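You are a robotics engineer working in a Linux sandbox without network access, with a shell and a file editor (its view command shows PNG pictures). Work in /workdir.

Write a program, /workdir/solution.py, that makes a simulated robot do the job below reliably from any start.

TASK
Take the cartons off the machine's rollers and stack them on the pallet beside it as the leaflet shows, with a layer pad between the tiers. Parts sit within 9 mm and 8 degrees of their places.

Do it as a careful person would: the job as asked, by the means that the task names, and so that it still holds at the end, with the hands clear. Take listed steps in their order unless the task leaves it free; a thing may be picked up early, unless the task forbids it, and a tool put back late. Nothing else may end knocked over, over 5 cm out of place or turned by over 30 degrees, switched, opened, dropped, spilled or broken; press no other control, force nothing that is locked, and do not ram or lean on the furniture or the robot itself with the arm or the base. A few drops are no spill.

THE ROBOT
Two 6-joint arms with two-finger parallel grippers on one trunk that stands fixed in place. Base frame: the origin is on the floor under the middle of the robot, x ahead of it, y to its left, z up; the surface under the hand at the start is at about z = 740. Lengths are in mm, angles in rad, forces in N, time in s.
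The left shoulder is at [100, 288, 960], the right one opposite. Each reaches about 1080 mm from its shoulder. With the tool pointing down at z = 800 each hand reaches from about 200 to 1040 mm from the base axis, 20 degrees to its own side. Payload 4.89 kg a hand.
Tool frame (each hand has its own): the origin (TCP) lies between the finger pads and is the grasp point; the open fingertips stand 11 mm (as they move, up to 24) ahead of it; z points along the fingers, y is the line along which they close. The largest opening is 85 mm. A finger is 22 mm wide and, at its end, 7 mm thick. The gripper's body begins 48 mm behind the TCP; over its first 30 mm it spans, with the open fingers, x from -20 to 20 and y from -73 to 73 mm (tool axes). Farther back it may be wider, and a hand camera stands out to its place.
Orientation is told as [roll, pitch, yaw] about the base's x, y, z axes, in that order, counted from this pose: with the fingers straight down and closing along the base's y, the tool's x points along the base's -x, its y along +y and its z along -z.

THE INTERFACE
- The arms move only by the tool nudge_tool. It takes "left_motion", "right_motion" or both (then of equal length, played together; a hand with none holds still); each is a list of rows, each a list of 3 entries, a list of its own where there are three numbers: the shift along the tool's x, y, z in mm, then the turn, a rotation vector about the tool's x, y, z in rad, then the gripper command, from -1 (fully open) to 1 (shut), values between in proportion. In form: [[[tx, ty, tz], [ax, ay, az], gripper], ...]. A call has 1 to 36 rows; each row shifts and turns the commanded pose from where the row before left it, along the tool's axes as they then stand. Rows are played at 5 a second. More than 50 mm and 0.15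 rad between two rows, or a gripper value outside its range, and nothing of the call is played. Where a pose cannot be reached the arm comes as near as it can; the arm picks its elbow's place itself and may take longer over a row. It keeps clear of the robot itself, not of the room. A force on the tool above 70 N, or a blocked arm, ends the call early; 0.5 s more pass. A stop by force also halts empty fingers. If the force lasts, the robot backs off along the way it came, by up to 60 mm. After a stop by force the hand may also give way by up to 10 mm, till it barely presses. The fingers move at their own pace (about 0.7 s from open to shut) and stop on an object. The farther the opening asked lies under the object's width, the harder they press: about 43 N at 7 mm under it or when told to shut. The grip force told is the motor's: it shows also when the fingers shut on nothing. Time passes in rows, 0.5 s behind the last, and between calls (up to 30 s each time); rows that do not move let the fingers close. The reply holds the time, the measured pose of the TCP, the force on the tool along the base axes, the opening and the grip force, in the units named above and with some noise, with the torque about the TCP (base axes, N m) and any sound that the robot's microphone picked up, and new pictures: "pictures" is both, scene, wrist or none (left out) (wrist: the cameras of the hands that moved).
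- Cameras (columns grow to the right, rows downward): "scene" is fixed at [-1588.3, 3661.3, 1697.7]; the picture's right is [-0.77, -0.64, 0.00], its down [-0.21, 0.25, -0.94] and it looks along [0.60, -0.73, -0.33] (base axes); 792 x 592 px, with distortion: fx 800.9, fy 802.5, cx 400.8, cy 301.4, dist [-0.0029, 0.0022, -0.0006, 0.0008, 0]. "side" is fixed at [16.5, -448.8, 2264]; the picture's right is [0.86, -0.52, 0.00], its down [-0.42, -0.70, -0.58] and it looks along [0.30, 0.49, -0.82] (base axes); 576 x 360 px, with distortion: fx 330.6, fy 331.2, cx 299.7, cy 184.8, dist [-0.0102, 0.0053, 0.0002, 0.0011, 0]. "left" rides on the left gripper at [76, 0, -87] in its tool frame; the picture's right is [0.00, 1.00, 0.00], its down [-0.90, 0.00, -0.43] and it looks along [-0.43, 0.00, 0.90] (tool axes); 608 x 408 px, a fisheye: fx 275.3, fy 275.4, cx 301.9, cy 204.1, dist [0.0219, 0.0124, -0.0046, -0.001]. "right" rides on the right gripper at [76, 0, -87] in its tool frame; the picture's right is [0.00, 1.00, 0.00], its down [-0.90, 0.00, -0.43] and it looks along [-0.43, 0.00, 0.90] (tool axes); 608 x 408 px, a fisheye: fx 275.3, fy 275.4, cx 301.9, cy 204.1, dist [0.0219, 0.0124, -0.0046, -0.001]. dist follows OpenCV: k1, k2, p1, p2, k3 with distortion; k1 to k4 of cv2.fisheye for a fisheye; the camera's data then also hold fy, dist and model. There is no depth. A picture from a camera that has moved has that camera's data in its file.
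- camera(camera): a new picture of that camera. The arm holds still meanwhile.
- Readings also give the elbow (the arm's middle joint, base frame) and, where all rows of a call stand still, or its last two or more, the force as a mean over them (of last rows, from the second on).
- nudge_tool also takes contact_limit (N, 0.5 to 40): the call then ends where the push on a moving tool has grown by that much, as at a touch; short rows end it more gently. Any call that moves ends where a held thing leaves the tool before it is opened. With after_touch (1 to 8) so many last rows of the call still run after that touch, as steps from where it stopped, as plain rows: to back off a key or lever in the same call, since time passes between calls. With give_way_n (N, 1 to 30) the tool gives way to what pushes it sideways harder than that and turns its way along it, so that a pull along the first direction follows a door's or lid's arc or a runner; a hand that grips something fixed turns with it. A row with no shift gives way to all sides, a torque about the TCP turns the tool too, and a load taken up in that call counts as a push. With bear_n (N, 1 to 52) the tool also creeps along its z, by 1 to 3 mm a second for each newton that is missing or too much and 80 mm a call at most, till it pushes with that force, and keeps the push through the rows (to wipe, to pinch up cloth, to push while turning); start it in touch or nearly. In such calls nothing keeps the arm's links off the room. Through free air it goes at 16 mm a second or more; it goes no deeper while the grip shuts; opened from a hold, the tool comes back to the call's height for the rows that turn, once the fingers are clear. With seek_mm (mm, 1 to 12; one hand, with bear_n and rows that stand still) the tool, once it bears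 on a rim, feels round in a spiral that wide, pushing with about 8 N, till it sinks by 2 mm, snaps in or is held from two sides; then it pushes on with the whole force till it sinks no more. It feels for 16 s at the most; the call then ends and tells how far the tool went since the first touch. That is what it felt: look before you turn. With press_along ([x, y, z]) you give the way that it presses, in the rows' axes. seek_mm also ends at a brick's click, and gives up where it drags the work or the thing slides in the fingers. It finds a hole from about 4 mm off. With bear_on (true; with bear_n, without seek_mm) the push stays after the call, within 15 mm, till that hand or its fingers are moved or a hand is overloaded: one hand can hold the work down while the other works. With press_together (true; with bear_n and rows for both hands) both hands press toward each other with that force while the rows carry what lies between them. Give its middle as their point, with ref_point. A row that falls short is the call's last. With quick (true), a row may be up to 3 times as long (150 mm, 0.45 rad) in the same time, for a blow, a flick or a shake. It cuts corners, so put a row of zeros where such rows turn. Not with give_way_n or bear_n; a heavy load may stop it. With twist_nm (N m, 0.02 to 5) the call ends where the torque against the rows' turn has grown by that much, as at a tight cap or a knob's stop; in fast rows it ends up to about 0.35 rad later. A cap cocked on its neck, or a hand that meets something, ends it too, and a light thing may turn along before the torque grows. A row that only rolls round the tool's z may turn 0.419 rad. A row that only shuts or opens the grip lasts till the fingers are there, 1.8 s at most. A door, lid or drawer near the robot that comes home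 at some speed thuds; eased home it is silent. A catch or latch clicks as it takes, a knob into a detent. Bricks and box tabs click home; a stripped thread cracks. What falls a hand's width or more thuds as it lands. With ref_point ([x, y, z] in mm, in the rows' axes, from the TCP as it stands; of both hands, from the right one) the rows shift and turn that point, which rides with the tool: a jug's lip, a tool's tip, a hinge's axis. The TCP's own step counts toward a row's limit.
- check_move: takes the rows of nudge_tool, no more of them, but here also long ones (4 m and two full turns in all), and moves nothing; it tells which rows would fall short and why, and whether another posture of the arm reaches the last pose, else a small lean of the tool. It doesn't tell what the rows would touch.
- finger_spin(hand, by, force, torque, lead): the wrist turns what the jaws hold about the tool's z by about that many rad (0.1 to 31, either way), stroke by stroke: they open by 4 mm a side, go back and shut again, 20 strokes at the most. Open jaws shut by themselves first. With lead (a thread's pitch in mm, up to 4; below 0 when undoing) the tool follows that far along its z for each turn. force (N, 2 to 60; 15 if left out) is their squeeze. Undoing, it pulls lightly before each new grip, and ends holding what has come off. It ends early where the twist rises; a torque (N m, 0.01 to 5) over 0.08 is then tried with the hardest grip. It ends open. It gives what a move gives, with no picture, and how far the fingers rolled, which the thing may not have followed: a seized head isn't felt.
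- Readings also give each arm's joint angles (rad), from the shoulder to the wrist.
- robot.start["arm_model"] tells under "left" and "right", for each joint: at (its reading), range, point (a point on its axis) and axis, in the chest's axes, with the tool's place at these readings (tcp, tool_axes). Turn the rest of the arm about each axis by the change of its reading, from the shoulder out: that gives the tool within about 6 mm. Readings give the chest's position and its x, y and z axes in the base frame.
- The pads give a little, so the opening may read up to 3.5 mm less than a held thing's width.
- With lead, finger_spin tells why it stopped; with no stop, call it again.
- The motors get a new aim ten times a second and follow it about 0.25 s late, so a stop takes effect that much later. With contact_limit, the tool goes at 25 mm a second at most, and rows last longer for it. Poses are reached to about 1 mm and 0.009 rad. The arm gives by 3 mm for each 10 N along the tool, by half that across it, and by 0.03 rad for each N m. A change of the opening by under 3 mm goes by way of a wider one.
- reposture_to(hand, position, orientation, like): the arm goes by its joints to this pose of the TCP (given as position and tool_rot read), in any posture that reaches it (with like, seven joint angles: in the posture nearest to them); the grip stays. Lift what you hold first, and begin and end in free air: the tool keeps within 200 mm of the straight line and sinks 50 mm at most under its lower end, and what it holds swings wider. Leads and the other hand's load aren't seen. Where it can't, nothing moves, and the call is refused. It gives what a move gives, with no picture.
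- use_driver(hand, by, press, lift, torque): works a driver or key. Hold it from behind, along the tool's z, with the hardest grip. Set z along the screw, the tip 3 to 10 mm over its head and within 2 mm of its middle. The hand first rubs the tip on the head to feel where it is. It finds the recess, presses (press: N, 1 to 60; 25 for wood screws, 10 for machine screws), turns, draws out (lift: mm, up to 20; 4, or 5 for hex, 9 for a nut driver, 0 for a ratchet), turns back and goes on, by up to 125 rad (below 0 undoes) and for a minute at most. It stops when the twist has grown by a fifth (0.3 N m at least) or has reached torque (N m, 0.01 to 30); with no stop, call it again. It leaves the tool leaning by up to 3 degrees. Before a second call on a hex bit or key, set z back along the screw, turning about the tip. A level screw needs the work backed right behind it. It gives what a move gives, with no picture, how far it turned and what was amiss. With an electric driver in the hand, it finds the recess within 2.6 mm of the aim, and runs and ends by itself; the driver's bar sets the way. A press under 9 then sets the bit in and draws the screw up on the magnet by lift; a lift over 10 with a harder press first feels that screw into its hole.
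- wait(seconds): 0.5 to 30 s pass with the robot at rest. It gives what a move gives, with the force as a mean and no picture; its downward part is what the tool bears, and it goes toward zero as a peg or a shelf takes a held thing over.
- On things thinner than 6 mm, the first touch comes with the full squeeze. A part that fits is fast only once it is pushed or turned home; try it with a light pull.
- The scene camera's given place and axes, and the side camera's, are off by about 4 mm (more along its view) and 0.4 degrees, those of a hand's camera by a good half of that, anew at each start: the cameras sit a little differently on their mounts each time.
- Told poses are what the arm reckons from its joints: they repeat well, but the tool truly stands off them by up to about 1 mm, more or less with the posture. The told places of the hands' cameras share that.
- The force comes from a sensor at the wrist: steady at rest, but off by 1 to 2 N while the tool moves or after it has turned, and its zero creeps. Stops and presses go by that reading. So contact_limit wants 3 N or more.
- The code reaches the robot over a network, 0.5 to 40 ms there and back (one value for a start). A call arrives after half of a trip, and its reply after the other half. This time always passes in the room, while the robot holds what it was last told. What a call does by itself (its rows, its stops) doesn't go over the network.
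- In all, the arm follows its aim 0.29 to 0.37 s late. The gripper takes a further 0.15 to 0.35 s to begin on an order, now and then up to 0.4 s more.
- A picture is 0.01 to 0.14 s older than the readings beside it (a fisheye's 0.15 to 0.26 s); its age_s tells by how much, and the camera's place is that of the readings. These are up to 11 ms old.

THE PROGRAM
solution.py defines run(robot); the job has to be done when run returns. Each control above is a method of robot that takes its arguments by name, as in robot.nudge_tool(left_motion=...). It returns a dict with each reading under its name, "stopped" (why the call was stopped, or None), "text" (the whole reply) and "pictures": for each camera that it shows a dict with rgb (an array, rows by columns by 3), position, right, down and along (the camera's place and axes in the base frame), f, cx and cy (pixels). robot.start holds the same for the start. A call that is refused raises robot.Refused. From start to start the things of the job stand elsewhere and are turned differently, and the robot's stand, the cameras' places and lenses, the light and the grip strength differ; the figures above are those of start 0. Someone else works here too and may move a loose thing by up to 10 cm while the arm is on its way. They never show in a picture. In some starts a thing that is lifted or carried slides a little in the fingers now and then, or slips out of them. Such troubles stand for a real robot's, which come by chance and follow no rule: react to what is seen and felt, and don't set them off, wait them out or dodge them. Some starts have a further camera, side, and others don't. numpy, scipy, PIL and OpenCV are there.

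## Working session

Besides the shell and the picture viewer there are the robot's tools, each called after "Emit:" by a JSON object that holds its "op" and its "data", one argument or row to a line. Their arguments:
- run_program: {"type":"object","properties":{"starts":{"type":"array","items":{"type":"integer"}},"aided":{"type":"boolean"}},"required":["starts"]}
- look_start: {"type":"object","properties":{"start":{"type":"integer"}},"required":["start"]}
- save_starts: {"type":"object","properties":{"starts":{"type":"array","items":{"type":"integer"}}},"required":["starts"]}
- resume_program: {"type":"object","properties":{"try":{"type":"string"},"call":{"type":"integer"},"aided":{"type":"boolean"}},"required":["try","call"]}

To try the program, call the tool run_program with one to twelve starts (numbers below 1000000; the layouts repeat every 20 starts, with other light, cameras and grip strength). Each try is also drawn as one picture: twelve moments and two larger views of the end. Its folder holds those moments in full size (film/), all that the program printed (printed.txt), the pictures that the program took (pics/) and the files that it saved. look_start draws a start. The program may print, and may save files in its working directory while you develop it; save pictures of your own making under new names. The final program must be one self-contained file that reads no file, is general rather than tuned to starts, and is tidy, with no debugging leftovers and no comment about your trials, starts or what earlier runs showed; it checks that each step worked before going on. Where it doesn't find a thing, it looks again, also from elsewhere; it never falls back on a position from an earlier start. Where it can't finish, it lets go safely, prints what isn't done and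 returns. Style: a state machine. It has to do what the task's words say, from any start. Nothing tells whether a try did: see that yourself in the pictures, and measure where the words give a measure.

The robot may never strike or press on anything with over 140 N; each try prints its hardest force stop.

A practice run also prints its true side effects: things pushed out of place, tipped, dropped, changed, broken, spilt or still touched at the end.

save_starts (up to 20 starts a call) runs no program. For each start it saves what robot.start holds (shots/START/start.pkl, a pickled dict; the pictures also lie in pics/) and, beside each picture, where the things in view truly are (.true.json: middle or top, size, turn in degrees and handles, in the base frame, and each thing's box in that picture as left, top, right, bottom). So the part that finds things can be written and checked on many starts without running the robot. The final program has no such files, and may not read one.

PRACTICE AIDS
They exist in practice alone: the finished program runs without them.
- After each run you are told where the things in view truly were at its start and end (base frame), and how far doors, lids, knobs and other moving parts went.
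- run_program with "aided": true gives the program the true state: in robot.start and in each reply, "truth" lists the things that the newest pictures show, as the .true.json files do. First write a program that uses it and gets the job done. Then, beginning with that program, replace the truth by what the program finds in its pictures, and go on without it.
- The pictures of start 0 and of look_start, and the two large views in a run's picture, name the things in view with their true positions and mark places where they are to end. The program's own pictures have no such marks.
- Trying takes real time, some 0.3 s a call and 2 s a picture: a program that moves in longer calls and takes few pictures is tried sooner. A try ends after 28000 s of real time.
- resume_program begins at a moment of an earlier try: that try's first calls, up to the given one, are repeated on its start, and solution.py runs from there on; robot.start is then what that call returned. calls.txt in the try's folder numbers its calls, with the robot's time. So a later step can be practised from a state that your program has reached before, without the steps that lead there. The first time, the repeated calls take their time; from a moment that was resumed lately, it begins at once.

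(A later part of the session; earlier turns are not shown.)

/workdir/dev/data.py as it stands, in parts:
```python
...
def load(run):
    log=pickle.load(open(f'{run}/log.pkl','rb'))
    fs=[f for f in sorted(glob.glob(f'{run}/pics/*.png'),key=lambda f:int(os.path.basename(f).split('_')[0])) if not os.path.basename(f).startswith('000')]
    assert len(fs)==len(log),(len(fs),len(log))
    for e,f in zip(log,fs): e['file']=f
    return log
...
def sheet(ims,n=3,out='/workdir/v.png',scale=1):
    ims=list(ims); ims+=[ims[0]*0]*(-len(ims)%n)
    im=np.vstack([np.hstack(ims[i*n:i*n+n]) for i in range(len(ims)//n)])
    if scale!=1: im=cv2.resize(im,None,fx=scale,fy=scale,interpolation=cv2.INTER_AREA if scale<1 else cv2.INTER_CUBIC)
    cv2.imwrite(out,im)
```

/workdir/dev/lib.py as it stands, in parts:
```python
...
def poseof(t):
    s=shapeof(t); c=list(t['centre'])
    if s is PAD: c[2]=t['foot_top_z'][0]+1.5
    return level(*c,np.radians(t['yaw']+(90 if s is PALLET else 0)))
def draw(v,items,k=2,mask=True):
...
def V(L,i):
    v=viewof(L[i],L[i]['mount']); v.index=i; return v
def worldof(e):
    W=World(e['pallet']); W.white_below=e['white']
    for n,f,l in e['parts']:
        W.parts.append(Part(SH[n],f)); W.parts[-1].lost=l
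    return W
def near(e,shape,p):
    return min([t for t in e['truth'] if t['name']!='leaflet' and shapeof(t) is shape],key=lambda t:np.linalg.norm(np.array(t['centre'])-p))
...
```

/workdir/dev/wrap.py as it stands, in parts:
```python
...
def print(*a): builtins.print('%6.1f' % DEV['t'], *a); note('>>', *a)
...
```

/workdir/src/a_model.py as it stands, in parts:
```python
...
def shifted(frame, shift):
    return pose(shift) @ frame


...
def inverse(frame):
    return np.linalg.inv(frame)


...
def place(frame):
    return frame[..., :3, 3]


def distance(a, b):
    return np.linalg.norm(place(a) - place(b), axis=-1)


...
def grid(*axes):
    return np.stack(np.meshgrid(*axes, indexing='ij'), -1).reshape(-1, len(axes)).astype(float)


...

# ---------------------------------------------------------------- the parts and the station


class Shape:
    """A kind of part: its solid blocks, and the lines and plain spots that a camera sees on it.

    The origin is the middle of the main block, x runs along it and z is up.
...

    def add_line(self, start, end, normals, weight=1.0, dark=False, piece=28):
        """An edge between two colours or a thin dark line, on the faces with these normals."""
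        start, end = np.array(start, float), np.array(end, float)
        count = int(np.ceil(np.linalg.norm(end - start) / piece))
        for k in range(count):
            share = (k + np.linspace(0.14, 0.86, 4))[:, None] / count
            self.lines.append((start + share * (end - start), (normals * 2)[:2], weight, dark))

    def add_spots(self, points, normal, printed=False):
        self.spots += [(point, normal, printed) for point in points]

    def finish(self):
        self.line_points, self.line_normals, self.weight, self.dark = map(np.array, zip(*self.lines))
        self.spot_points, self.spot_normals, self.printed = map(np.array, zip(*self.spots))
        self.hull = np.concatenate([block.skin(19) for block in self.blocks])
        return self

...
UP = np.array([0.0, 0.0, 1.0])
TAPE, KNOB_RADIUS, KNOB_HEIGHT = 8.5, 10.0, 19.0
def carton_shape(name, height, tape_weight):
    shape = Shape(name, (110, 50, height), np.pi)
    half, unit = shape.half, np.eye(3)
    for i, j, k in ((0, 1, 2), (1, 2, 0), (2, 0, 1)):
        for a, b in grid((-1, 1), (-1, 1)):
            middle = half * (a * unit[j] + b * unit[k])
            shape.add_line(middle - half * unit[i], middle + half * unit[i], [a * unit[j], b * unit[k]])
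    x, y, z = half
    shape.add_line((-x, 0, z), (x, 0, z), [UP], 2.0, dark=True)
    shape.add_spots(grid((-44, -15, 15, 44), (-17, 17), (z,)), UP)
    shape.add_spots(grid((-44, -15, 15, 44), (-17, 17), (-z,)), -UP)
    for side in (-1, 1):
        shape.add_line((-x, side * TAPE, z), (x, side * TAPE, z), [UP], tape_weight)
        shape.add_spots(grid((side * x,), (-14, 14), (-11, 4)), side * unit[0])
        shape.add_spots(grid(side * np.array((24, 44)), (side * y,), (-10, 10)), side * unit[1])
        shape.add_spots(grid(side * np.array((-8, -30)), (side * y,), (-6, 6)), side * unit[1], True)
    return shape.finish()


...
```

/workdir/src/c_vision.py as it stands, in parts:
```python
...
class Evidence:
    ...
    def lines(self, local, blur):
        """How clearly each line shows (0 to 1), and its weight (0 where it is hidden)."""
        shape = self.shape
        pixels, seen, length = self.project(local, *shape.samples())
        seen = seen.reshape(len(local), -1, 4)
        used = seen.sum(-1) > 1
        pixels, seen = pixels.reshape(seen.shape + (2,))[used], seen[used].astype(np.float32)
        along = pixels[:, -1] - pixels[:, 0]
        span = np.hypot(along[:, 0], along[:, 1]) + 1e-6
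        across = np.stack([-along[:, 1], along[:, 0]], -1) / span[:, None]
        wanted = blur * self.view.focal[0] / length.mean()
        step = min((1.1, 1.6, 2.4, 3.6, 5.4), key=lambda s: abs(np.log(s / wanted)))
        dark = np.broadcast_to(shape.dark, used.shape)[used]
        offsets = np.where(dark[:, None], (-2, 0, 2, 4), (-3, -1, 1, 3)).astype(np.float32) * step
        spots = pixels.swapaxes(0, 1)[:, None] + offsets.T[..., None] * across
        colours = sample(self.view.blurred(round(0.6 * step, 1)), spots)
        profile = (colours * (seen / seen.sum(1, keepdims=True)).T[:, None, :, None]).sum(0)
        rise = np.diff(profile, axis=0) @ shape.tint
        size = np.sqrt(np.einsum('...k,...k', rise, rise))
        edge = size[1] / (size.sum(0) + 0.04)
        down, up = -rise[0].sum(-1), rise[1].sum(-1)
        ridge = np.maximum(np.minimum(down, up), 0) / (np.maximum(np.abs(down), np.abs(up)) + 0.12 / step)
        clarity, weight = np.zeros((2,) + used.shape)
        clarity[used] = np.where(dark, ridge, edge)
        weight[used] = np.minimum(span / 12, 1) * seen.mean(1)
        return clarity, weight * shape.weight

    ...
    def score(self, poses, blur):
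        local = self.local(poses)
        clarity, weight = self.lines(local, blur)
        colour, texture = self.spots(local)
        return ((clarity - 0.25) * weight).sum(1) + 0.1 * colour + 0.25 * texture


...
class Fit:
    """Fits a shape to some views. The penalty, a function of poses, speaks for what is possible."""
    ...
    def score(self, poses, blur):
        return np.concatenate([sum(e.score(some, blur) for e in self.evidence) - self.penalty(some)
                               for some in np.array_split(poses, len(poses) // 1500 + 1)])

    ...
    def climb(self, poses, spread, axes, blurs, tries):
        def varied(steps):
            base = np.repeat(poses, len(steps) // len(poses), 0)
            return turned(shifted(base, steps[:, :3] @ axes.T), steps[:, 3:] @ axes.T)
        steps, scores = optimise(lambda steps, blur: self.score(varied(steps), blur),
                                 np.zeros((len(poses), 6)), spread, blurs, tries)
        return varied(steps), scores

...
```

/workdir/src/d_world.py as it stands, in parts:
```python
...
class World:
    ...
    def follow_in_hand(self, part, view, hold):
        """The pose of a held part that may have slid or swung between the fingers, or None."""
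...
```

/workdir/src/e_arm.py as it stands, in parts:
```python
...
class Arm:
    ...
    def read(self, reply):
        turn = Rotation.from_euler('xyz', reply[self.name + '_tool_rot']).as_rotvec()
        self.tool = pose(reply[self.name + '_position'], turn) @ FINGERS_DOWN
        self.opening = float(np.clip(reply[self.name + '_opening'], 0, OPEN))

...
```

View /workdir/start0/pics/000_side.png

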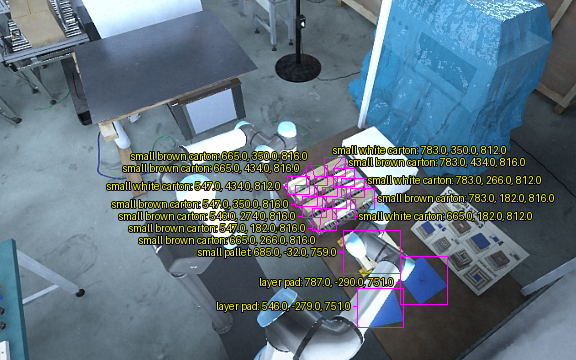

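```bash
cd /workdir && cat dev/data.py dev/cam.py; ls runs/011_start105 runs/011_start105/film; head -150 runs/011_start105/out.txt | cut -c1-200
```

```text
import pickle,glob,json,cv2,numpy as np,os
def load(run):
    log=pickle.load(open(f'{run}/log.pkl','rb'))
    fs=[f for f in sorted(glob.glob(f'{run}/pics/*.png'),key=lambda f:int(os.path.basename(f).split('_')[0])) if not os.path.basename(f).startswith('000')]
    assert len(fs)==len(log),(len(fs),len(log))
    for e,f in zip(log,fs): e['file']=f
    return log
def pic(e):
    p=json.load(open(e['file'][:-3]+'json'))
    for k in('position','right','down','along','dist'): p[k]=np.array(p[k],float)
    p['rgb']=cv2.imread(e['file'])[:,:,::-1].copy(); return p
def sheet(ims,n=3,out='/workdir/v.png',scale=1):
    ims=list(ims); ims+=[ims[0]*0]*(-len(ims)%n)
    im=np.vstack([np.hstack(ims[i*n:i*n+n]) for i in range(len(ims)//n)])
    if scale!=1: im=cv2.resize(im,None,fx=scale,fy=scale,interpolation=cv2.INTER_AREA if scale<1 else cv2.INTER_CUBIC)
    cv2.imwrite(out,im)
import numpy as np, cv2
def project(pic,P):
    P=np.asarray(P,float); d=P-np.asarray(pic['position'],float)
    x=d@np.asarray(pic['right']); y=d@np.asarray(pic['down']); z=d@np.asarray(pic['along'])
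    k=pic['dist']
    if pic['model']=='fisheye':
        r=np.hypot(x,y); t=np.arctan2(r,z); t2=t*t
        s=t*(1+t2*(k[0]+t2*(k[1]+t2*(k[2]+t2*k[3]))))/np.maximum(r,1e-9)
        return np.stack([pic['cx']+pic['f']*x*s,pic['cy']+pic['fy']*y*s],-1)
    x=x/z;y=y/z;r2=x*x+y*y; q=1+r2*(k[0]+r2*(k[1]+r2*k[4]))
    return np.stack([pic['cx']+pic['f']*(x*q+2*k[2]*x*y+k[3]*(r2+2*x*x)),pic['cy']+pic['fy']*(y*q+k[2]*(r2+2*y*y)+2*k[3]*x*y)],-1)
def rect(pic,o,u,v,w,h,s):
    a,b=np.meshgrid(np.arange(int(w*s))/s,np.arange(int(h*s))/s)
    uv=project(pic,np.asarray(o)+a[...,None]*np.asarray(u)+b[...,None]*np.asarray(v)).astype(np.float32)
    return cv2.remap(np.ascontiguousarray(pic['rgb'][:,:,::-1]),uv[...,0],uv[...,1],cv2.INTER_CUBIC)
def grid(pic,o,u,v,ur,vr,s,step=20,gain=1.0,flipv=True):
    """picture rectified on a plane, with a labelled grid; u to the right, v upward"""
    o=np.array(o,float);u=np.array(u,float);v=np.array(v,float)
    im=rect(pic,o+u*ur[0]+v*vr[1],u,-v,ur[1]-ur[0],vr[1]-vr[0],s)
    im=(255*np.clip(im/255.*gain,0,1)**0.6).astype(np.uint8); ov=im.copy()
    for a in range(int(np.ceil(ur[0]/step))*step,ur[1],step):
        x=int((a-ur[0])*s); cv2.line(ov,(x,0),(x,9999),(0,255,255),1); cv2.putText(im,str(a),(x+1,10),0,0.35,(0,0,255),1)
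    for a in range(int(np.ceil(vr[0]/step))*step,vr[1],step):
        y=int((vr[1]-a)*s); cv2.line(ov,(0,y),(9999,y),(0,255,255),1); cv2.putText(im,str(a),(0,y-1),0,0.35,(0,0,255),1)
    return cv2.addWeighted(im,.75,ov,.25,0)
runs/011_start105:
calls.txt
film
film.png
log.pkl
out.txt
pics
printed.txt
solution.py

runs/011_start105/film:
00_0s.png
01_24s.png
02_54s.png
03_85s.png
04_119s.png
05_164s.png
06_218s.png
07_273s.png
08_345s.png
09_433s.png
10_564s.png
11_684s.png
   0.0 FIND_PALLET call 0 cpu 0
   3.0 SURVEY call 1 cpu 2
  59.1   follow [4, 5] True pad [ 106.  -224.7  741.4] yaw 85 tilt 0 moved 0.0 cl 0.48/34 err [ 0.2 -0.8 -0.1] yaw 0.3 tilt 0/0
  59.1   follow [4, 5] True pad [-103.9 -236.9  741.4] yaw -171 tilt 0 moved 0.0 cl 0.50/27 err [ 1.3 -0.3 -0.1] yaw -0.1 tilt 0/0
  76.2   follow [10, 11, 12, 13] True brown [-19.2 466.8 814.8] yaw -179 tilt 0 moved 0.0 cl 0.57/104 err [ 0.   1.5 -1.2] yaw 0.4 tilt 0/0
  76.2   follow [10, 11, 12, 13] True brown [ 98.4 213.2 814.8] yaw 1 tilt 0 moved 0.0 cl 0.59/88 err [-0.1  0.1 -1.2] yaw -0.1 tilt 0/0
  76.2   follow [10, 11, 12, 13] True brown [ 98.7 466.6 814.8] yaw -179 tilt 0 moved 0.1 cl 0.58/79 err [-0.1  1.5 -1.2] yaw 0.3 tilt 0/0
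  76.2   follow [10, 11, 12, 13] True brown [-19.1 382.2 814.8] yaw -179 tilt 0 moved 0.1 cl 0.54/85 err [ 0.3  0.9 -1.2] yaw 0.1 tilt 0/0
  76.2   follow [10, 11, 12, 13] True brown [ 11.9 297.8 814.8] yaw -180 tilt 0 moved 0.1 cl 0.49/99 err [31.4  0.6 -1.2] yaw 0.2 tilt 0/0
  76.2   follow [10, 11, 12, 13] True brown [-137.3  382.4  814.8] yaw -179 tilt 0 moved 0.0 cl 0.61/53 err [ 0.   0.9 -1.2] yaw 0.3 tilt 0/0
  76.2   follow [10, 11, 12, 13] True brown [-137.2  297.8  814.8] yaw -179 tilt 0 moved 0.0 cl 0.61/53 err [ 0.3  0.4 -1.2] yaw -0.0 tilt 0/0
  76.2   follow [10, 11, 12, 13] True brown [ 94.4 382.8 814.8] yaw -0 tilt 0 moved 0.2 cl 0.47/84 err [ -4.3 -82.3  -1.2] yaw -1.4 tilt 0/0
  92.1   follow [10, 11, 12, 13, 14, 15, 16] True brown [-137.4  213.4  814.8] yaw 0 tilt 0 moved 5.5 cl 0.58/92 err [ 0.2 -0.  -1.2] yaw 0.1 tilt 0/0
  92.1   follow [10, 11, 12, 13, 14, 15, 16] False brown [-136.7  460.5  814.8] yaw -179 tilt 0 moved 0.0 cl 0.38/86 err [ 0.5 79.  -1.2] yaw 0.2 tilt 0/0
  92.1   follow [10, 11, 12, 13, 14, 15, 16] False brown [-154.7  460.2  814.8] yaw -179 tilt 0 moved 0.0 cl 0.35/76 err [-17.5  78.8  -1.2] yaw -0.0 tilt 0/0
  92.1   follow [10, 11, 12, 13, 14, 15, 16] False brown [119.4 296.4 814.8] yaw 179 tilt 0 moved 0.0 cl 0.31/144 err [20.9 83.4 -1.2] yaw -2.3 tilt 0/0
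  92.1   follow [10, 11, 12, 13, 14, 15, 16] False brown [-22.5 215.  814.8] yaw 1 tilt 0 moved 0.0 cl 0.29/164 err [ -3.  -82.3  -1.2] yaw 0.8 tilt 0/0
  92.1   follow [10, 11, 12, 13, 14, 15, 16] True brown [-19.1 466.7 814.8] yaw -179 tilt 0 moved 0.2 cl 0.56/182 err [ 0.1  1.4 -1.2] yaw 0.4 tilt 0/0
  92.1   follow [10, 11, 12, 13, 14, 15, 16] True brown [ 98.9 213.2 814.8] yaw 1 tilt 0 moved 0.6 cl 0.55/162 err [ 0.5  0.1 -1.2] yaw -0.0 tilt 0/0
  92.1   follow [10, 11, 12, 13, 14, 15, 16] True brown [ 98.7 466.5 814.8] yaw -179 tilt 0 moved 0.0 cl 0.55/142 err [-0.1  1.5 -1.2] yaw 0.2 tilt 0/0
  92.1   follow [10, 11, 12, 13, 14, 15, 16] True brown [-19.3 382.1 814.8] yaw -179 tilt 0 moved 0.4 cl 0.56/159 err [ 0.   0.8 -1.2] yaw 0.4 tilt 0/0
  92.1   follow [10, 11, 12, 13, 14, 15, 16] True brown [  9.6 297.7 814.8] yaw -180 tilt 0 moved 2.3 cl 0.45/180 err [29.   0.5 -1.2] yaw 0.1 tilt 0/0
  92.1   follow [10, 11, 12, 13, 14, 15, 16] True brown [-137.5  382.3  814.8] yaw -179 tilt 0 moved 0.2 cl 0.58/89 err [-0.1  0.8 -1.2] yaw 0.2 tilt 0/0
  92.1   follow [10, 11, 12, 13, 14, 15, 16] True brown [-137.5  297.8  814.8] yaw -179 tilt 0 moved 0.4 cl 0.59/90 err [-0.1  0.4 -1.2] yaw 0.0 tilt 0/0
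  92.1   follow [10, 11, 12, 13, 14, 15, 16] True white [ 99.1 382.  810.8] yaw -0 tilt 0 moved 4.8 cl 0.63/170 err [ 0.4  0.9 -1.2] yaw -0.4 tilt 0/0
  92.1   follow [10, 11, 12, 13, 14, 15, 16] True brown [-137.4  213.4  814.8] yaw 0 tilt 0 moved 0.0 cl 0.58/92 err [ 0.2 -0.1 -1.2] yaw 0.1 tilt 0/0
  92.1   mounts (array([ 1. , -3.3,  0.5]), array([-5.2,  1.9,  1.4])) (array([ 1.7, -4.2, -1.4]), array([-2.7,  1. ,  1.6])) pallet [ 634.9 -131.2  759. ] 0.08
  92.1 CHOOSE call 53 cpu 23
  92.1 SEARCH call 53 cpu 23
 118.5   follow [17, 18, 19, 20] True brown [-19.6 467.  814.8] yaw -178 tilt 0 moved 0.6 cl 0.58/89 err [-0.4  1.7 -1.2] yaw 0.6 tilt 0/0
 118.5   follow [17, 18, 19, 20] True brown [ 98.7 212.9 814.8] yaw 1 tilt 0 moved 0.4 cl 0.54/70 err [ 0.2 -0.2 -1.2] yaw -0.2 tilt 0/0
 118.5   follow [17, 18, 19, 20] True brown [ 98.8 467.1 814.8] yaw -179 tilt 0 moved 0.6 cl 0.52/63 err [-0.   2.  -1.2] yaw 0.4 tilt 0/0
 118.5   follow [17, 18, 19, 20] True brown [-19.6 382.5 814.8] yaw -178 tilt 0 moved 0.5 cl 0.53/102 err [-0.3  1.2 -1.2] yaw 0.5 tilt 0/0
 118.5   follow [17, 18, 19, 20] True brown [-14.2 297.5 814.8] yaw -180 tilt 0 moved 23.8 cl 0.45/105 err [ 5.2  0.3 -1.2] yaw 0.0 tilt 0/0
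 118.5   follow [17, 18, 19, 20] True brown [-137.8  382.7  814.8] yaw -179 tilt 0 moved 0.5 cl 0.49/80 err [-0.5  1.2 -1.2] yaw 0.1 tilt 0/0
 118.5   follow [17, 18, 19, 20] True brown [-137.8  297.4  814.8] yaw -179 tilt 0 moved 0.7 cl 0.48/86 err [-0.4 -0.  -1.2] yaw 0.5 tilt 0/0
 118.5   follow [17, 18, 19, 20] True brown [-137.9  212.9  814.8] yaw 0 tilt 0 moved 0.7 cl 0.57/65 err [-0.4 -0.5 -1.2] yaw 0.3 tilt 0/0
 118.5   follow [17, 18, 19, 20] True white [ 98.4 382.2 810.8] yaw -0 tilt 0 moved 0.7 cl 0.56/110 err [-0.3  1.1 -1.2] yaw -0.3 tilt 0/0
 118.5   search [17, 18, 19, 20] white carton ('52.3', 'white [ 97.3 297.9 813. ] yaw -1 tilt 1', 'cl 0.69/112', 'err [-1.3  0.9  1. ] yaw -0.5 tilt 1/0')
 118.5   search [17, 18, 19, 20] white carton ('35.2', 'white [-19.  213.3 811. ] yaw -180 tilt 0', 'cl 0.63/95', 'err [ 0.5  0.  -1. ] yaw -0.5 tilt 0/0')
 118.5   search [17, 18, 19, 20] white carton ('26.3', 'white [-137.5  466.6  811. ] yaw -178 tilt 0', 'cl 0.65/63', 'err [-0.3  1.2 -1. ] yaw 0.7 tilt 0/0')
 118.5 CHOOSE call 65 cpu 42
 118.5   plan left brown [-137.9  212.9  814.8] yaw 0 tilt 0 hold [ 0.  0. 10.] open 68.0 lean 0.00 0.00 yaw 0.00 -1.57 -> brown [ 57. -27. 802.] yaw -90 tilt 0
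 118.5 APPROACH call 66 cpu 42
 142.3   follow [21] True brown [-136.5  214.2  814.8] yaw 0 tilt 0 moved 1.9 cl 0.69/27 err [ 1.   0.7 -1.2] yaw 0.1 tilt 0/0
 142.3 GRASP call 69 cpu 42
 149.1   hold 22 1.5 [0.9 0.9 9.3] pitch -0.2 err [ 0.3  1.4 -0. ] yaw 0.3 tilt 1/0
 149.1 CARRY call 74 cpu 42
 154.3   hold 23 1.3 [ 1.2  0.4 10.5] pitch -0.6 err [ 0.5  0.  -0.9] yaw -0.0 tilt 1/1
 158.6   hold 24 1.5 [1.1 0.2 9.5] pitch 0.5 err [ 0.1  0.4 -0.3] yaw 0.0 tilt 1/1
 158.6 SET_DOWN call 80 cpu 43
 160.8   dz -0.1
 160.8 RELEASE call 81 cpu 43
 163.7 INSPECT call 83 cpu 43
 164.7   follow [25] True brown [ 56.7 -26.4 802. ] yaw -90 tilt 0 moved 0.7 cl 0.62/24 err [-0.4  0.4 -0. ] yaw -0.0 tilt 0/0
 164.7 CHOOSE call 85 cpu 43
 164.7   plan left brown [ 98.7 212.9 814.8] yaw 1 tilt 0 hold [ 0.  0. 10.] open 68.0 lean 0.00 0.00 yaw 0.01 0.00 -> brown [-27. -57. 802.] yaw 0 tilt 0
 164.7 APPROACH call 86 cpu 43
 169.7   follow [26] True brown [ 99.  213.9 814.8] yaw 1 tilt 0 moved 1.1 cl 0.70/27 err [ 0.6  0.8 -1.2] yaw 0.1 tilt 0/0
 169.7 GRASP call 89 cpu 43
 176.6   hold 27 9.2 [8.2 0.6 6.9] pitch -2.7 err [-8.3  0.4  1.7] yaw 0.2 tilt 3/0
 176.6 >> The brown carton does not sit in the fingers as planned.
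 179.4 CHOOSE call 96 cpu 43
 179.4 SEARCH call 96 cpu 43
 196.7   follow [28, 29, 30, 31] True brown [-20.2 298.  814.8] yaw -179 tilt 0 moved 6.1 cl 0.47/84 err [-0.8  0.8 -1.2] yaw 0.6 tilt 0/0
 196.7   follow [28, 29, 30, 31] True white [ 97.8 297.4 813. ] yaw -1 tilt 1 moved 0.9 cl 0.67/111 err [-0.7  0.3  1. ] yaw -0.0 tilt 1/0
 196.7   follow [28, 29, 30, 31] True white [-19.9 214.3 811. ] yaw -179 tilt 0 moved 1.3 cl 0.49/110 err [-0.4  1.  -1. ] yaw -0.4 tilt 0/0
 196.7   follow [28, 29, 30, 31] True white [ 98.5 383.1 810.8] yaw -0 tilt 0 moved 0.9 cl 0.63/90 err [-0.2  2.  -1.2] yaw -0.4 tilt 0/0
 196.7   search [28, 29, 30, 31] brown carton ('42.7', 'brown [ 98.  214.5 817.1] yaw 1 tilt 0', 'cl 0.62/108', 'err [-0.4  0.5  1.1] yaw 0.1 tilt 0/0')
 196.7 CHOOSE call 108 cpu 48
 196.7   plan left brown [ 98.  214.5 817.1] yaw 1 tilt 0 hold [ 0.  0. 10.] open 68.0 lean 0.00 0.00 yaw 0.02 0.00 -> brown [-27. -57. 802.] yaw 0 tilt 0
 196.7 APPROACH call 109 cpu 48
 206.5   follow [32] True brown [ 98.4 214.6 817.1] yaw 1 tilt 0 moved 0.4 cl 0.67/27 err [-0.1  0.5  1.1] yaw 0.2 tilt 0/0
 206.5 GRASP call 112 cpu 48
 213.3   hold 33 2.1 [-0.1  0.5 12. ] pitch -0.5 err [ 0.6  0.4 -1.1] yaw 0.3 tilt 1/0
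 213.3 CARRY call 117 cpu 48
 218.4   hold 34 2.9 [ 0.7 -0.1  9.4] pitch 0.5 err [-0.2  0.1  1.7] yaw 0.2 tilt 1/1
 224.4   hold 35 2.2 [ 0.7  0.8 11.2] pitch -0.3 err [ 0.1  1.4 -0.3] yaw -0.3 tilt 1/1
 224.4 SET_DOWN call 123 cpu 48
 228.4   dz -0.3
 228.4 RELEASE call 124 cpu 48
 231.2 INSPECT call 126 cpu 48
 232.3   follow [36] True brown [-27.1 -57.4 802. ] yaw 0 tilt 0 moved 0.5 cl 0.67/24 err [-0.1  1.3 -0. ] yaw 0.1 tilt 0/0
 232.3   follow [36] True brown [ 57.3 -25.8 802. ] yaw -90 tilt 0 moved 0.9 cl 0.71/14 err [ 0.2  1.1 -0. ] yaw 0.1 tilt 0/0
 232.3 CHOOSE call 128 cpu 49
 232.3   plan left brown [-137.8  297.4  814.8] yaw -179 tilt 0 hold [ 0.  0. 10.] open 68.0 lean 0.00 0.00 yaw 0.03 -1.57 -> brown [-57.  27. 802.] yaw 90 tilt 0
 232.3 APPROACH call 129 cpu 49
 237.1   follow [37] True brown [-136.9  298.1  814.8] yaw -179 tilt 0 moved 1.2 cl 0.70/27 err [ 0.5  0.6 -1.2] yaw 0.0 tilt 0/0
 237.1 GRASP call 132 cpu 49
 244.1   hold 38 0.4 [ 0.1  0.4 10. ] pitch 0.1 err [ 0.5  1.1 -0.5] yaw -0.0 tilt 0/0
 244.1 CARRY call 137 cpu 49
 249.2   hold 39 0.9 [ 0.6 -0.1  9.8] pitch -0.4 err [ 0.1  0.3 -0.9] yaw 0.1 tilt 1/0
 253.1   hold 40 0.4 [ 0.2 -0.   9.8] pitch -0.3 err [ 0.2 -0.   0.2] yaw 0.1 tilt 1/1
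 253.1 SET_DOWN call 143 cpu 49
 257.3   dz -0.3
 257.3 RELEASE call 144 cpu 49
 260.2 INSPECT call 146 cpu 49
 261.2   follow [41] True brown [-27.5 -58.1 802. ] yaw 0 tilt 0 moved 0.8 cl 0.60/13 err [-0.5  0.7 -0. ] yaw 0.5 tilt 0/0
 261.2   follow [41] True brown [-56.6  20.6 802. ] yaw 90 tilt 0 moved 6.4 cl 0.57/27 err [ 0.3 -6.7 -0. ] yaw 0.1 tilt 0/0
 261.2 CHOOSE call 148 cpu 49
 261.2   plan left brown [-56.6  20.6 802. ] yaw 90 tilt 0 hold [ 0.  0. 10.] open 68.0 lean 0.00 0.00 yaw -1.57 -1.57 -> brown [-57.  27. 802.] yaw 90 tilt 0
 261.2 APPROACH call 149 cpu 49
 263.8   follow [42] True brown [-56.7  27.  802. ] yaw 90 tilt 0 moved 6.3 cl 0.67/23 err [ 0.1 -0.4 -0. ] yaw 0.0 tilt 0/0
 263.8 CHOOSE call 152 cpu 50
 263.8   plan left brown [-20.2 298.  814.8] yaw -179 tilt 0 hold [-10.   0.  10.] open 68.0 lean 0.00 0.00 yaw 0.01 0.00 -> brown [ 27.  57. 802.] yaw -180 tilt 0
 263.8 APPROACH call 153 cpu 50
 268.8   follow [43] True brown [-18.7 298.2 814.8] yaw -180 tilt 0 moved 1.6 cl 0.66/27 err [ 0.8  1.  -1.2] yaw 0.1 tilt 0/0
 268.8 GRASP call 156 cpu 50
 275.7   hold 44 4.7 [-10.6   0.8  14.4] pitch -1.2 err [ 1.8  0.4 -5.7] yaw -0.0 tilt 1/0
 275.7 CARRY call 161 cpu 50
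 281.0   hold 45 2.6 [-9.8  0.1 12.2] pitch -1.8 err [ 0.6 -0.5 -3.5] yaw 0.3 tilt 1/1
 286.8   hold 46 1.3 [-9.4  0.8 13. ] pitch -2.0 err [ 0.5  0.9 -4.2] yaw -0.3 tilt 1/1
 286.8 SET_DOWN call 167 cpu 50
 291.0   dz -2.7
 291.0 RELEASE call 168 cpu 50
 293.8 INSPECT call 170 cpu 50
 294.9   follow [47] True brown [ 26.7  57.2 802. ] yaw -180 tilt 0 moved 0.4 cl 0.76/23 err [ 0.5  1.  -0. ] yaw 0.2 tilt 0/0
 294.9   follow [47] True brown [-56.3  27.6 802. ] yaw 90 tilt 0 moved 0.8 cl 0.64/23 err [ 0.6  0.3 -0. ] yaw 0.1 tilt 0/0
 294.9   follow [47] True brown [ 57.5 -26.2 802. ] yaw -90 tilt 0 moved 0.5 cl 0.72/15 err [ 0.4  0.7 -0. ] yaw 0.2 tilt 0/0
 294.9 CHOOSE call 172 cpu 51
 294.9 CHECK_LAYER call 172 cpu 51
 298.7   follow [48] True brown [-26.8 -57.8 802. ] yaw 0 tilt 0 moved 0.7 cl 0.69/27 err [ 0.1  0.9 -0. ] yaw 0.2 tilt 0/0
 298.7   follow [48] True brown [ 26.5  57.2 802. ] yaw -180 tilt 0 moved 0.2 cl 0.74/23 err [ 0.3  1.  -0. ] yaw 0.4 tilt 0/0
 298.7   follow [48] True brown [-56.6  27.5 802. ] yaw 90 tilt 0 moved 0.3 cl 0.69/23 err [ 0.3  0.2 -0. ] yaw 0.2 tilt 0/0
 298.7   follow [48] True brown [ 57.1 -26.5 802. ] yaw -90 tilt 0 moved 0.6 cl 0.68/26 err [-0.   0.3 -0. ] yaw 0.2 tilt 0/0
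 298.7 CHOOSE call 175 cpu 51
 298.7 CHECK right hand would fall short: row 3, 4 (row 3: the arm would meet the other arm; short by 66.0 mm and 0.035 rad; no clear posture reaches the last pose from here; it does with the tool tur
 298.7 CHECK right hand would fall short: row 4, 5 (row 4: the arm would meet the other arm; short by 67.0 mm and 0.297 rad; no clear posture reaches the last pose from here; it does with the tool tur
 298.7 CHECK right hand would fall short: row 5, 6 (row 5: the arm would meet the other arm; short by 67.0 mm and 0.297 rad; no clear posture reaches the last pose from here; it does with the tool tur
 298.7 CHECK right hand would fall short: row 7, 8 (row 7: the arm would meet the other arm; short by 66.0 mm and 0.367 rad; no clear posture reaches the last pose from here; it does with the tool tur
 298.7 CHECK right hand would fall short: row 5, 6 (row 5: the arm would meet the other arm; short by 66.0 mm and 0.367 rad; no clear posture reaches the last pose from here; it does with the tool tur
 298.7 CHECK right hand would fall short: row 7, 8 (row 7: the arm would meet the other arm; short by 67.0 mm and 0.646 rad; no clear posture reaches the last pose from here; it does with the tool tur
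 298.7 CHECK right hand would fall short: row 5, 6 (row 5: the arm would meet the other arm; short by 66.0 mm and 0.035 rad; no clear posture reaches the last pose from here; it does with the tool tur
 298.7 CHECK right hand would fall short: row 4, 5 (row 4: the arm would meet the other arm; short by 67.0 mm and 0.297 rad; no clear posture reaches the last pose from here; it does with the tool tur
 298.7 CHECK right hand would fall short: row 4, 5 (row 4: the arm would meet the other arm; short by 67.0 mm and 0.035 rad; no clear posture reaches the last pose from here; it does with the tool tur
 298.7 CHECK right hand would fall short: row 4, 5 (row 4: the arm would meet the other arm; short by 67.0 mm and 0.035 rad; no clear posture reaches the last pose from here; it does with the tool tur
 298.7 CHECK right hand would fall short: row 8, 9, 10 (row 8: the arm would meet the other arm; short by 5.0 mm and 0.052 rad; no clear posture reaches the last pose from here; it does with the tool 
 298.7 CHECK right hand would fall short: row 3, 4 (row 3: the arm would meet the other arm; short by 66.0 mm and 0.035 rad; no clear posture reaches the last pose from here; it does with the tool tur
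 298.7 CHECK right hand would fall short: row 6, 7 (row 6: the arm would meet the other arm; short by 67.0 mm and 0.367 rad; no clear posture reaches the last pose from here; it does with the tool tur
 298.7 CHECK right hand would fall short: row 3, 4 (row 3: the arm would meet the other arm; short by 148.0 mm and 0.052 rad; no clear posture reaches the last pose from here; it does with the tool tu
 298.7 CHECK right hand would fall short: row 4, 5, 6 (row 4: the arm would meet the other arm; short by 48.0 mm and 0.262 rad; no clear posture reaches the last pose from here; it does with the tool 
 298.7 CHECK right hand would fall short: row 5, 6 (row 5: the arm would meet the other arm; short by 147.0 mm and 0.733 rad; no clear posture reaches the last pose from here; it does with the tool tu
 298.7 CHECK right hand would fall short: row 4, 5 (row 4: the arm would meet the other arm; short by 147.0 mm and 0.733 rad; no clear posture reaches the last pose from here; it does with the tool tu
 298.7 CHECK right hand would fall short: row 6, 7, 8 (row 6: the arm would meet the other arm; short by 48.0 mm and 0.262 rad; no clear posture reaches the last pose from here; it does with the tool 
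 298.7 CHECK right hand would fall short: row 4, 5 (row 4: the arm would meet the other arm; short by 148.0 mm and 0.052 rad; no clear posture reaches the last pose from here; it does with the tool tu
 298.7 CHECK right hand would fall short: row 7, 8, 9, 10 (row 7: the arm would meet the other arm; short by 28.0 mm and 0.297 rad; no clear posture reaches the last pose from here; it does with the t
 298.7 CHECK right hand would fall short: row 3, 4 (row 3: the arm would meet the other arm; short by 148.0 mm and 0.052 rad; no clear posture reaches the last pose from here; it does with the tool tu
 298.7 CHECK right hand would fall short: row 5, 6, 7 (row 5: the arm would meet the other arm; short by 48.0 mm and 0.262 rad; no clear posture reaches the last pose from here; it does with the tool 
 298.7 CHECK right hand would fall short: row 6, 7, 8 (row 6: the arm would meet the other arm; short by 72.0 mm and 0.733 rad; no clear posture reaches the last pose from here; it does with the tool 
 298.7 CHECK right hand would fall short: row 5, 6 (row 5: the arm would meet the other arm; short by 148.0 mm and 0.052 rad; no clear posture reaches the last pose from here; it does with the tool tu
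```

```bash
cd /workdir && cat > /tmp/t1.py <<'E'
exec(open('/workdir/dev/lib.py').read())
ims=[]
for r,i in (('100',45),('105',46),('104',27),('104',45)):
    L=load('runs/011_start'+r); e=L[i]
    W=worldof(e); part=W.parts[e['held'][0]]; v=V(L,i); t=near(e,part.shape,e['p']); T=poseof(t)
    last=inverse(v.tool)@T
    f=W.follow_in_hand(part,v,last)
    fit=W.fit(part.shape,[v],part,resting=False)
    print(r,i,e['tag'],place(last),place(inverse(v.tool)@f),fit.score(np.array([T,f]),0.8),t['tilt'])
    a=draw(v,[],2,False)[60:700,300:900]; b=draw(v,[(part.shape,f)],2)[60:700,300:900]; c=draw(v,[(part.shape,T)],2)[60:700,300:900]
    ims+= [a,b,c]
sheet(ims[:6],3); sheet(ims[6:],3,'/workdir/v2.png')
E
python3 /tmp/t1.py
```

```text
100 45 CARRY [-9.7 -1.1  9.1] [5.9 0.4 9.3] [-2.7  9.6] 1
105 46 CARRY [-9.  -0.1  8.8] [0.4 0.8 9.5] [-2.2 10.3] 1
104 27 GRASP [1.9 0.9 8.3] [9.3 0.9 9.6] [2.6 8.4] 0
104 45 GRASP [ 0.5  0.1 11. ] [ 7.1  0.6 12. ] [1.9 8.7] 0
```

View /workdir/v.png

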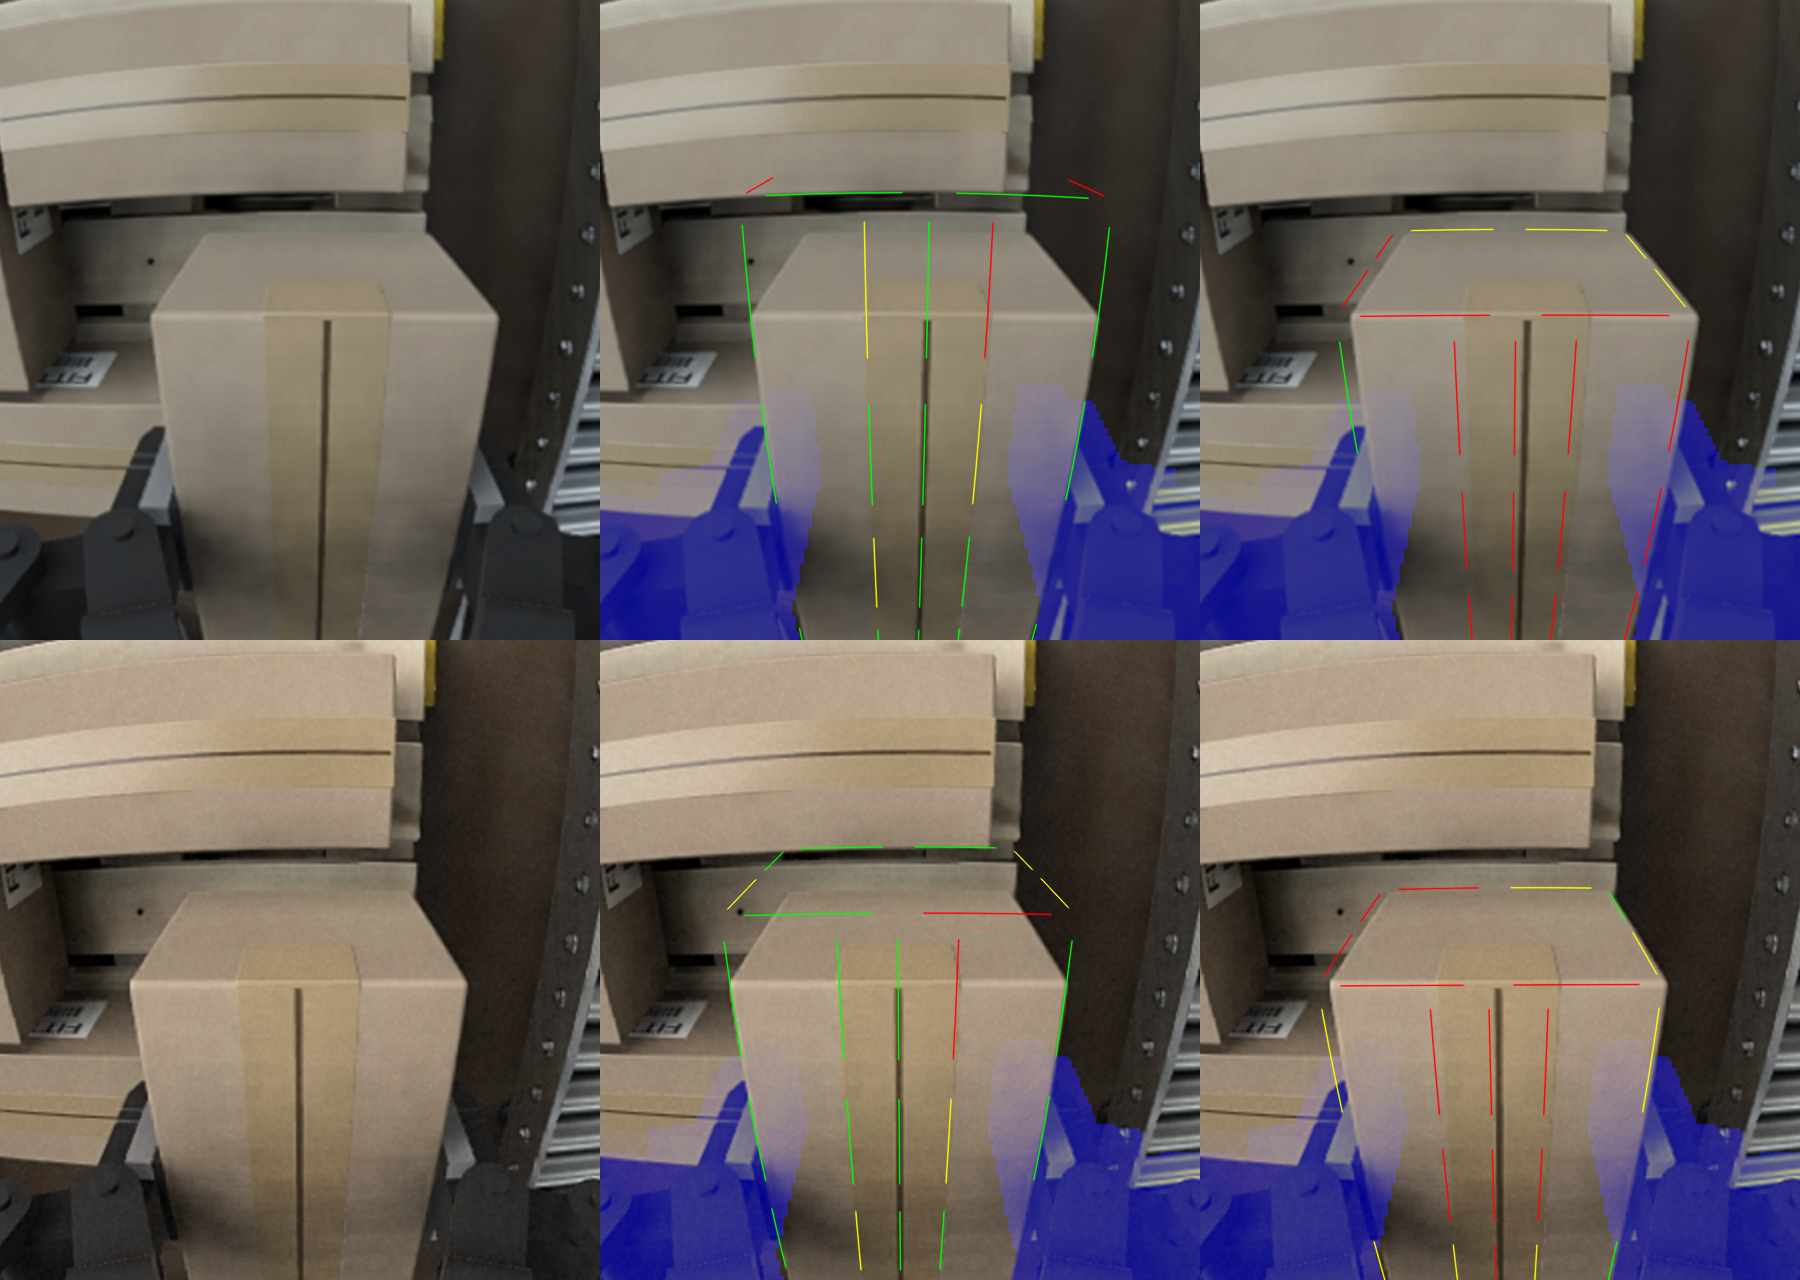

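```bash
cd /workdir && python3 - <<'E'
import re
p='src/a_model.py'; s=open(p).read()
s=s.replace('''    def add_line(self, start, end, normals, weight=1.0, dark=False, piece=28):
        """An edge between two colours or a thin dark line, on the faces with these normals."""''','''    def add_line(self, start, end, normals, weight=1.0, kind=EDGE, piece=28):
        """A line on the faces with these normals."""''')
s=s.replace("(normals * 2)[:2], weight, dark))","(normals * 2)[:2], weight, kind))")
s=s.replace("self.weight, self.dark = map","self.weight, self.kind = map")
s=s.replace('''# ---------------------------------------------------------------- the parts and the station

''','''# ---------------------------------------------------------------- the parts and the station

# Kinds of line: a border between two colours, a thin dark line, and a dark line that stops half way.
EDGE, SEAM, SEAM_END = range(3)

''')
s=s.replace("[UP], 2.0, dark=True)","[UP], 2.0, SEAM)")
s=s.replace('''        shape.add_spots(grid((side * x,), (-14, 14)''','''        shape.add_line((side * (x - 6.5), 0, z), (side * (x + 5.5), 0, z), [UP], 3.0, SEAM_END)
        shape.add_line((side * x, -TAPE, z - 14), (side * x, TAPE, z - 14), [side * unit[0]], tape_weight)
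        shape.add_spots(grid((side * x,), (-14, 14)''')
open(p,'w').write(s)
p='src/c_vision.py'; s=open(p).read()
s=s.replace("used = seen.sum(-1) > 1\n","used = seen.sum(-1) > np.where(shape.kind == SEAM_END, 3, 1)\n")
s=s.replace('''        dark = np.broadcast_to(shape.dark, used.shape)[used]
''','''        kind = np.broadcast_to(shape.kind, used.shape)[used]
        dark = kind != EDGE
''')
s=s.replace('''        profile = (colours * (seen / seen.sum(1, keepdims=True)).T[:, None, :, None]).sum(0)
''','''        shares = seen / seen.sum(1, keepdims=True)
        shares[kind == SEAM_END] = (0.5, 0.5, -0.5, -0.5)
        profile = (colours * shares.T[:, None, :, None]).sum(0)
''')
open(p,'w').write(s)
E
cat > /tmp/t2.py <<'E'
exec(open('/workdir/dev/lib.py').read())
np.set_printoptions(precision=1,suppress=True,linewidth=250)
for r,i in (('100',45),('105',46),('104',27),('104',45),('104',196),('105',41),('105',21)):
    L=load('runs/011_start'+r); e=L[i]
    W=worldof(e); v=V(L,i)
    part=W.parts[e['held'][0]] if e['held'] else min(W.parts,key=lambda p:distance(p.frame,v.tool))
    t=near(e,part.shape,place(part.frame)); T=poseof(t)
    fit=W.fit(part.shape,[v],part,resting=False)
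    f=fit.climb(T[None],np.array([.3,.6,.6,.005,.01,.01]),v.tool[:3,:3],Fit.FINE,96)[0][0]
    xs=np.arange(-12,13,1.)
    P=shifted(f,np.outer(xs,v.tool[:3,0]))
    print(r,i,v.tool[:3,:3].T@(place(f)-place(T)))
    for b in (3.5,2,0.8): print('  ',b,fit.score(P,b))
E
python3 /tmp/t2.py
```

```text
100 45 [-0.6  1.5  1.1]
   3.5 [ 4.6  4.6  4.8  4.7  4.7  5.   6.1  7.9  8.9  9.7  9.9 10.3 11.1 11.7 11.5 10.5  9.6  7.4  6.6  6.6  9.3  9.1  9.   8.7  8.1]
   2 [ 5.4  5.6  5.7  5.1  5.   5.1  5.4  7.7  8.4  9.3 10.1 10.4 11.5 11.   9.8 10.3  9.6  7.4  6.8  6.4  8.3  8.8  8.9  7.4  6.7]
   0.8 [ 5.3  5.3  5.4  5.2  4.9  5.2  5.5  7.5  7.9  7.7  8.3 10.3 12.8  9.3  7.9  8.6  7.7  7.3  7.   6.3  7.3  8.6  7.3  6.4  6.9]
105 46 [-0.4  0.9  1.1]
   3.5 [ 4.1  4.3  4.   3.8  4.8  4.9  5.2  6.6  9.5 10.5 11.5 11.2 11.2 12.1 12.9 13.6 13.6 13.3 11.2  9.   7.7  7.7  7.9  8.3  9. ]
   2 [ 6.1  5.5  4.9  4.7  5.5  5.3  5.5  6.2  8.8 10.  11.6 12.4 11.9 12.3 12.3 12.2 13.2 13.  10.3  9.2  7.7  7.6  7.9  8.   6.8]
   0.8 [ 6.   4.7  4.6  5.1  5.4  5.7  5.4  5.7  7.   8.   9.  11.6 12.8 11.1 10.   9.6 10.3 10.9  9.4  8.1  6.5  7.2  6.   5.8  5. ]
104 27 [0.7 0.1 1.7]
   3.5 [ 7.6  6.3  5.5  4.6  4.2  5.6  7.   7.2  7.5  8.7  9.7 10.2 11.  10.4  9.   8.1  7.8  7.6  8.1  8.4  7.6  4.9  3.9  3.5  3.1]
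   2 [ 7.6  6.3  5.5  4.6  4.2  5.6  7.   7.2  7.5  8.7  9.7 10.2 11.  10.4  9.   8.1  7.8  7.6  8.1  8.4  7.6  4.9  3.9  3.5  3.1]
   0.8 [ 4.9  4.9  5.   3.9  4.5  6.3  7.8  7.2  7.4 10.4 10.1 10.1 10.6  9.9  8.4  7.4  6.4  6.1  5.7  6.3  5.6  3.9  3.9  4.   3.1]
104 45 [-0.6 -0.   1.7]
   3.5 [ 5.2  5.5  5.9  5.8  4.6  4.   5.9  7.1  7.9  9.   9.7  9.9 10.4 10.8 10.3  9.2  7.7  6.9  6.5  6.9  7.3  5.9  4.1  3.5  3.2]
   2 [ 4.6  4.6  5.2  5.5  4.6  4.1  6.1  7.9  8.6 10.  10.3 10.4 10.9 11.1 10.4  9.9  8.7  6.8  5.3  5.9  6.8  5.9  4.2  3.6  3.4]
   0.8 [ 4.   4.   4.7  5.2  5.   5.3  5.6  8.5  9.4  8.8 10.8 10.8 11.  10.6  9.6  8.8  7.7  6.3  5.9  5.6  6.5  6.1  5.2  4.7  4. ]
104 196 [-0.9  0.5  0.7]
   3.5 [2.5 2.9 3.  2.8 2.9 4.  6.4 8.3 8.7 8.7 9.5 9.5 9.1 8.8 8.3 6.4 5.6 4.9 5.  4.8 5.5 6.1 7.7 8.7 8.4]
   2 [ 3.5  4.7  5.2  4.8  4.5  5.4  6.8  8.8  9.5 10.1 10.1 10.1 10.1  9.   8.4  7.3  6.8  5.   5.   4.6  5.6  7.7  9.1  9.5  7.6]
   0.8 [ 4.   4.9  4.2  4.2  4.1  4.8  5.8  8.   8.   7.9  8.8  8.9 10.1  7.5  7.1  7.6  6.2  5.8  5.3  5.4  7.1  7.1  6.3  6.3  5.4]
105 41 [-0.2  0.5  0.3]
   3.5 [-0.9 -0.1  0.8  1.5  2.2  3.1  3.4  3.6  3.8  3.8  4.7  5.1  5.3  5.2  4.5  4.   3.4  3.2  3.1  3.5  3.2  2.5  2.2  2.1  1.7]
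   2 [ 4.9  5.5  6.4  7.4  9.1  9.8  8.7  8.3  9.3  9.3 11.  12.5 13.5 12.9 12.2 10.   9.5  9.   8.5  7.5  7.7  7.6  7.2  6.2  5.8]
   0.8 [ 3.6  3.4  3.9  4.5  5.5  7.3  6.8  6.1  8.3  8.1  8.2 10.8 13.4 11.4  9.   8.6  8.8  7.2  7.6  6.6  6.7  6.5  5.9  5.5  5. ]
105 21 [-0.3  0.5  1.3]
   3.5 [ 7.9  8.4  8.7  9.   9.3  9.7 11.  11.5 11.9 12.1 12.3 12.5 12.4 11.5 10.5 10.3 11.2 10.2  8.7  8.   8.1  7.9  7.6  7.4  7. ]
   2 [ 8.9  9.   9.4 10.2 10.7 10.6 10.3 12.  12.5 13.9 16.  16.2 15.8 14.9 14.1 14.2 14.6 12.8 11.7 10.8 11.1 11.3 10.4  9.3  9.3]
   0.8 [ 6.3  7.3  7.   7.3  8.2  8.1  7.4  8.8 10.5 10.8 11.7 12.7 14.8 12.6 11.2 11.7 11.6  9.5 10.1  9.6  8.2  8.9  7.8  7.   7.3]
```

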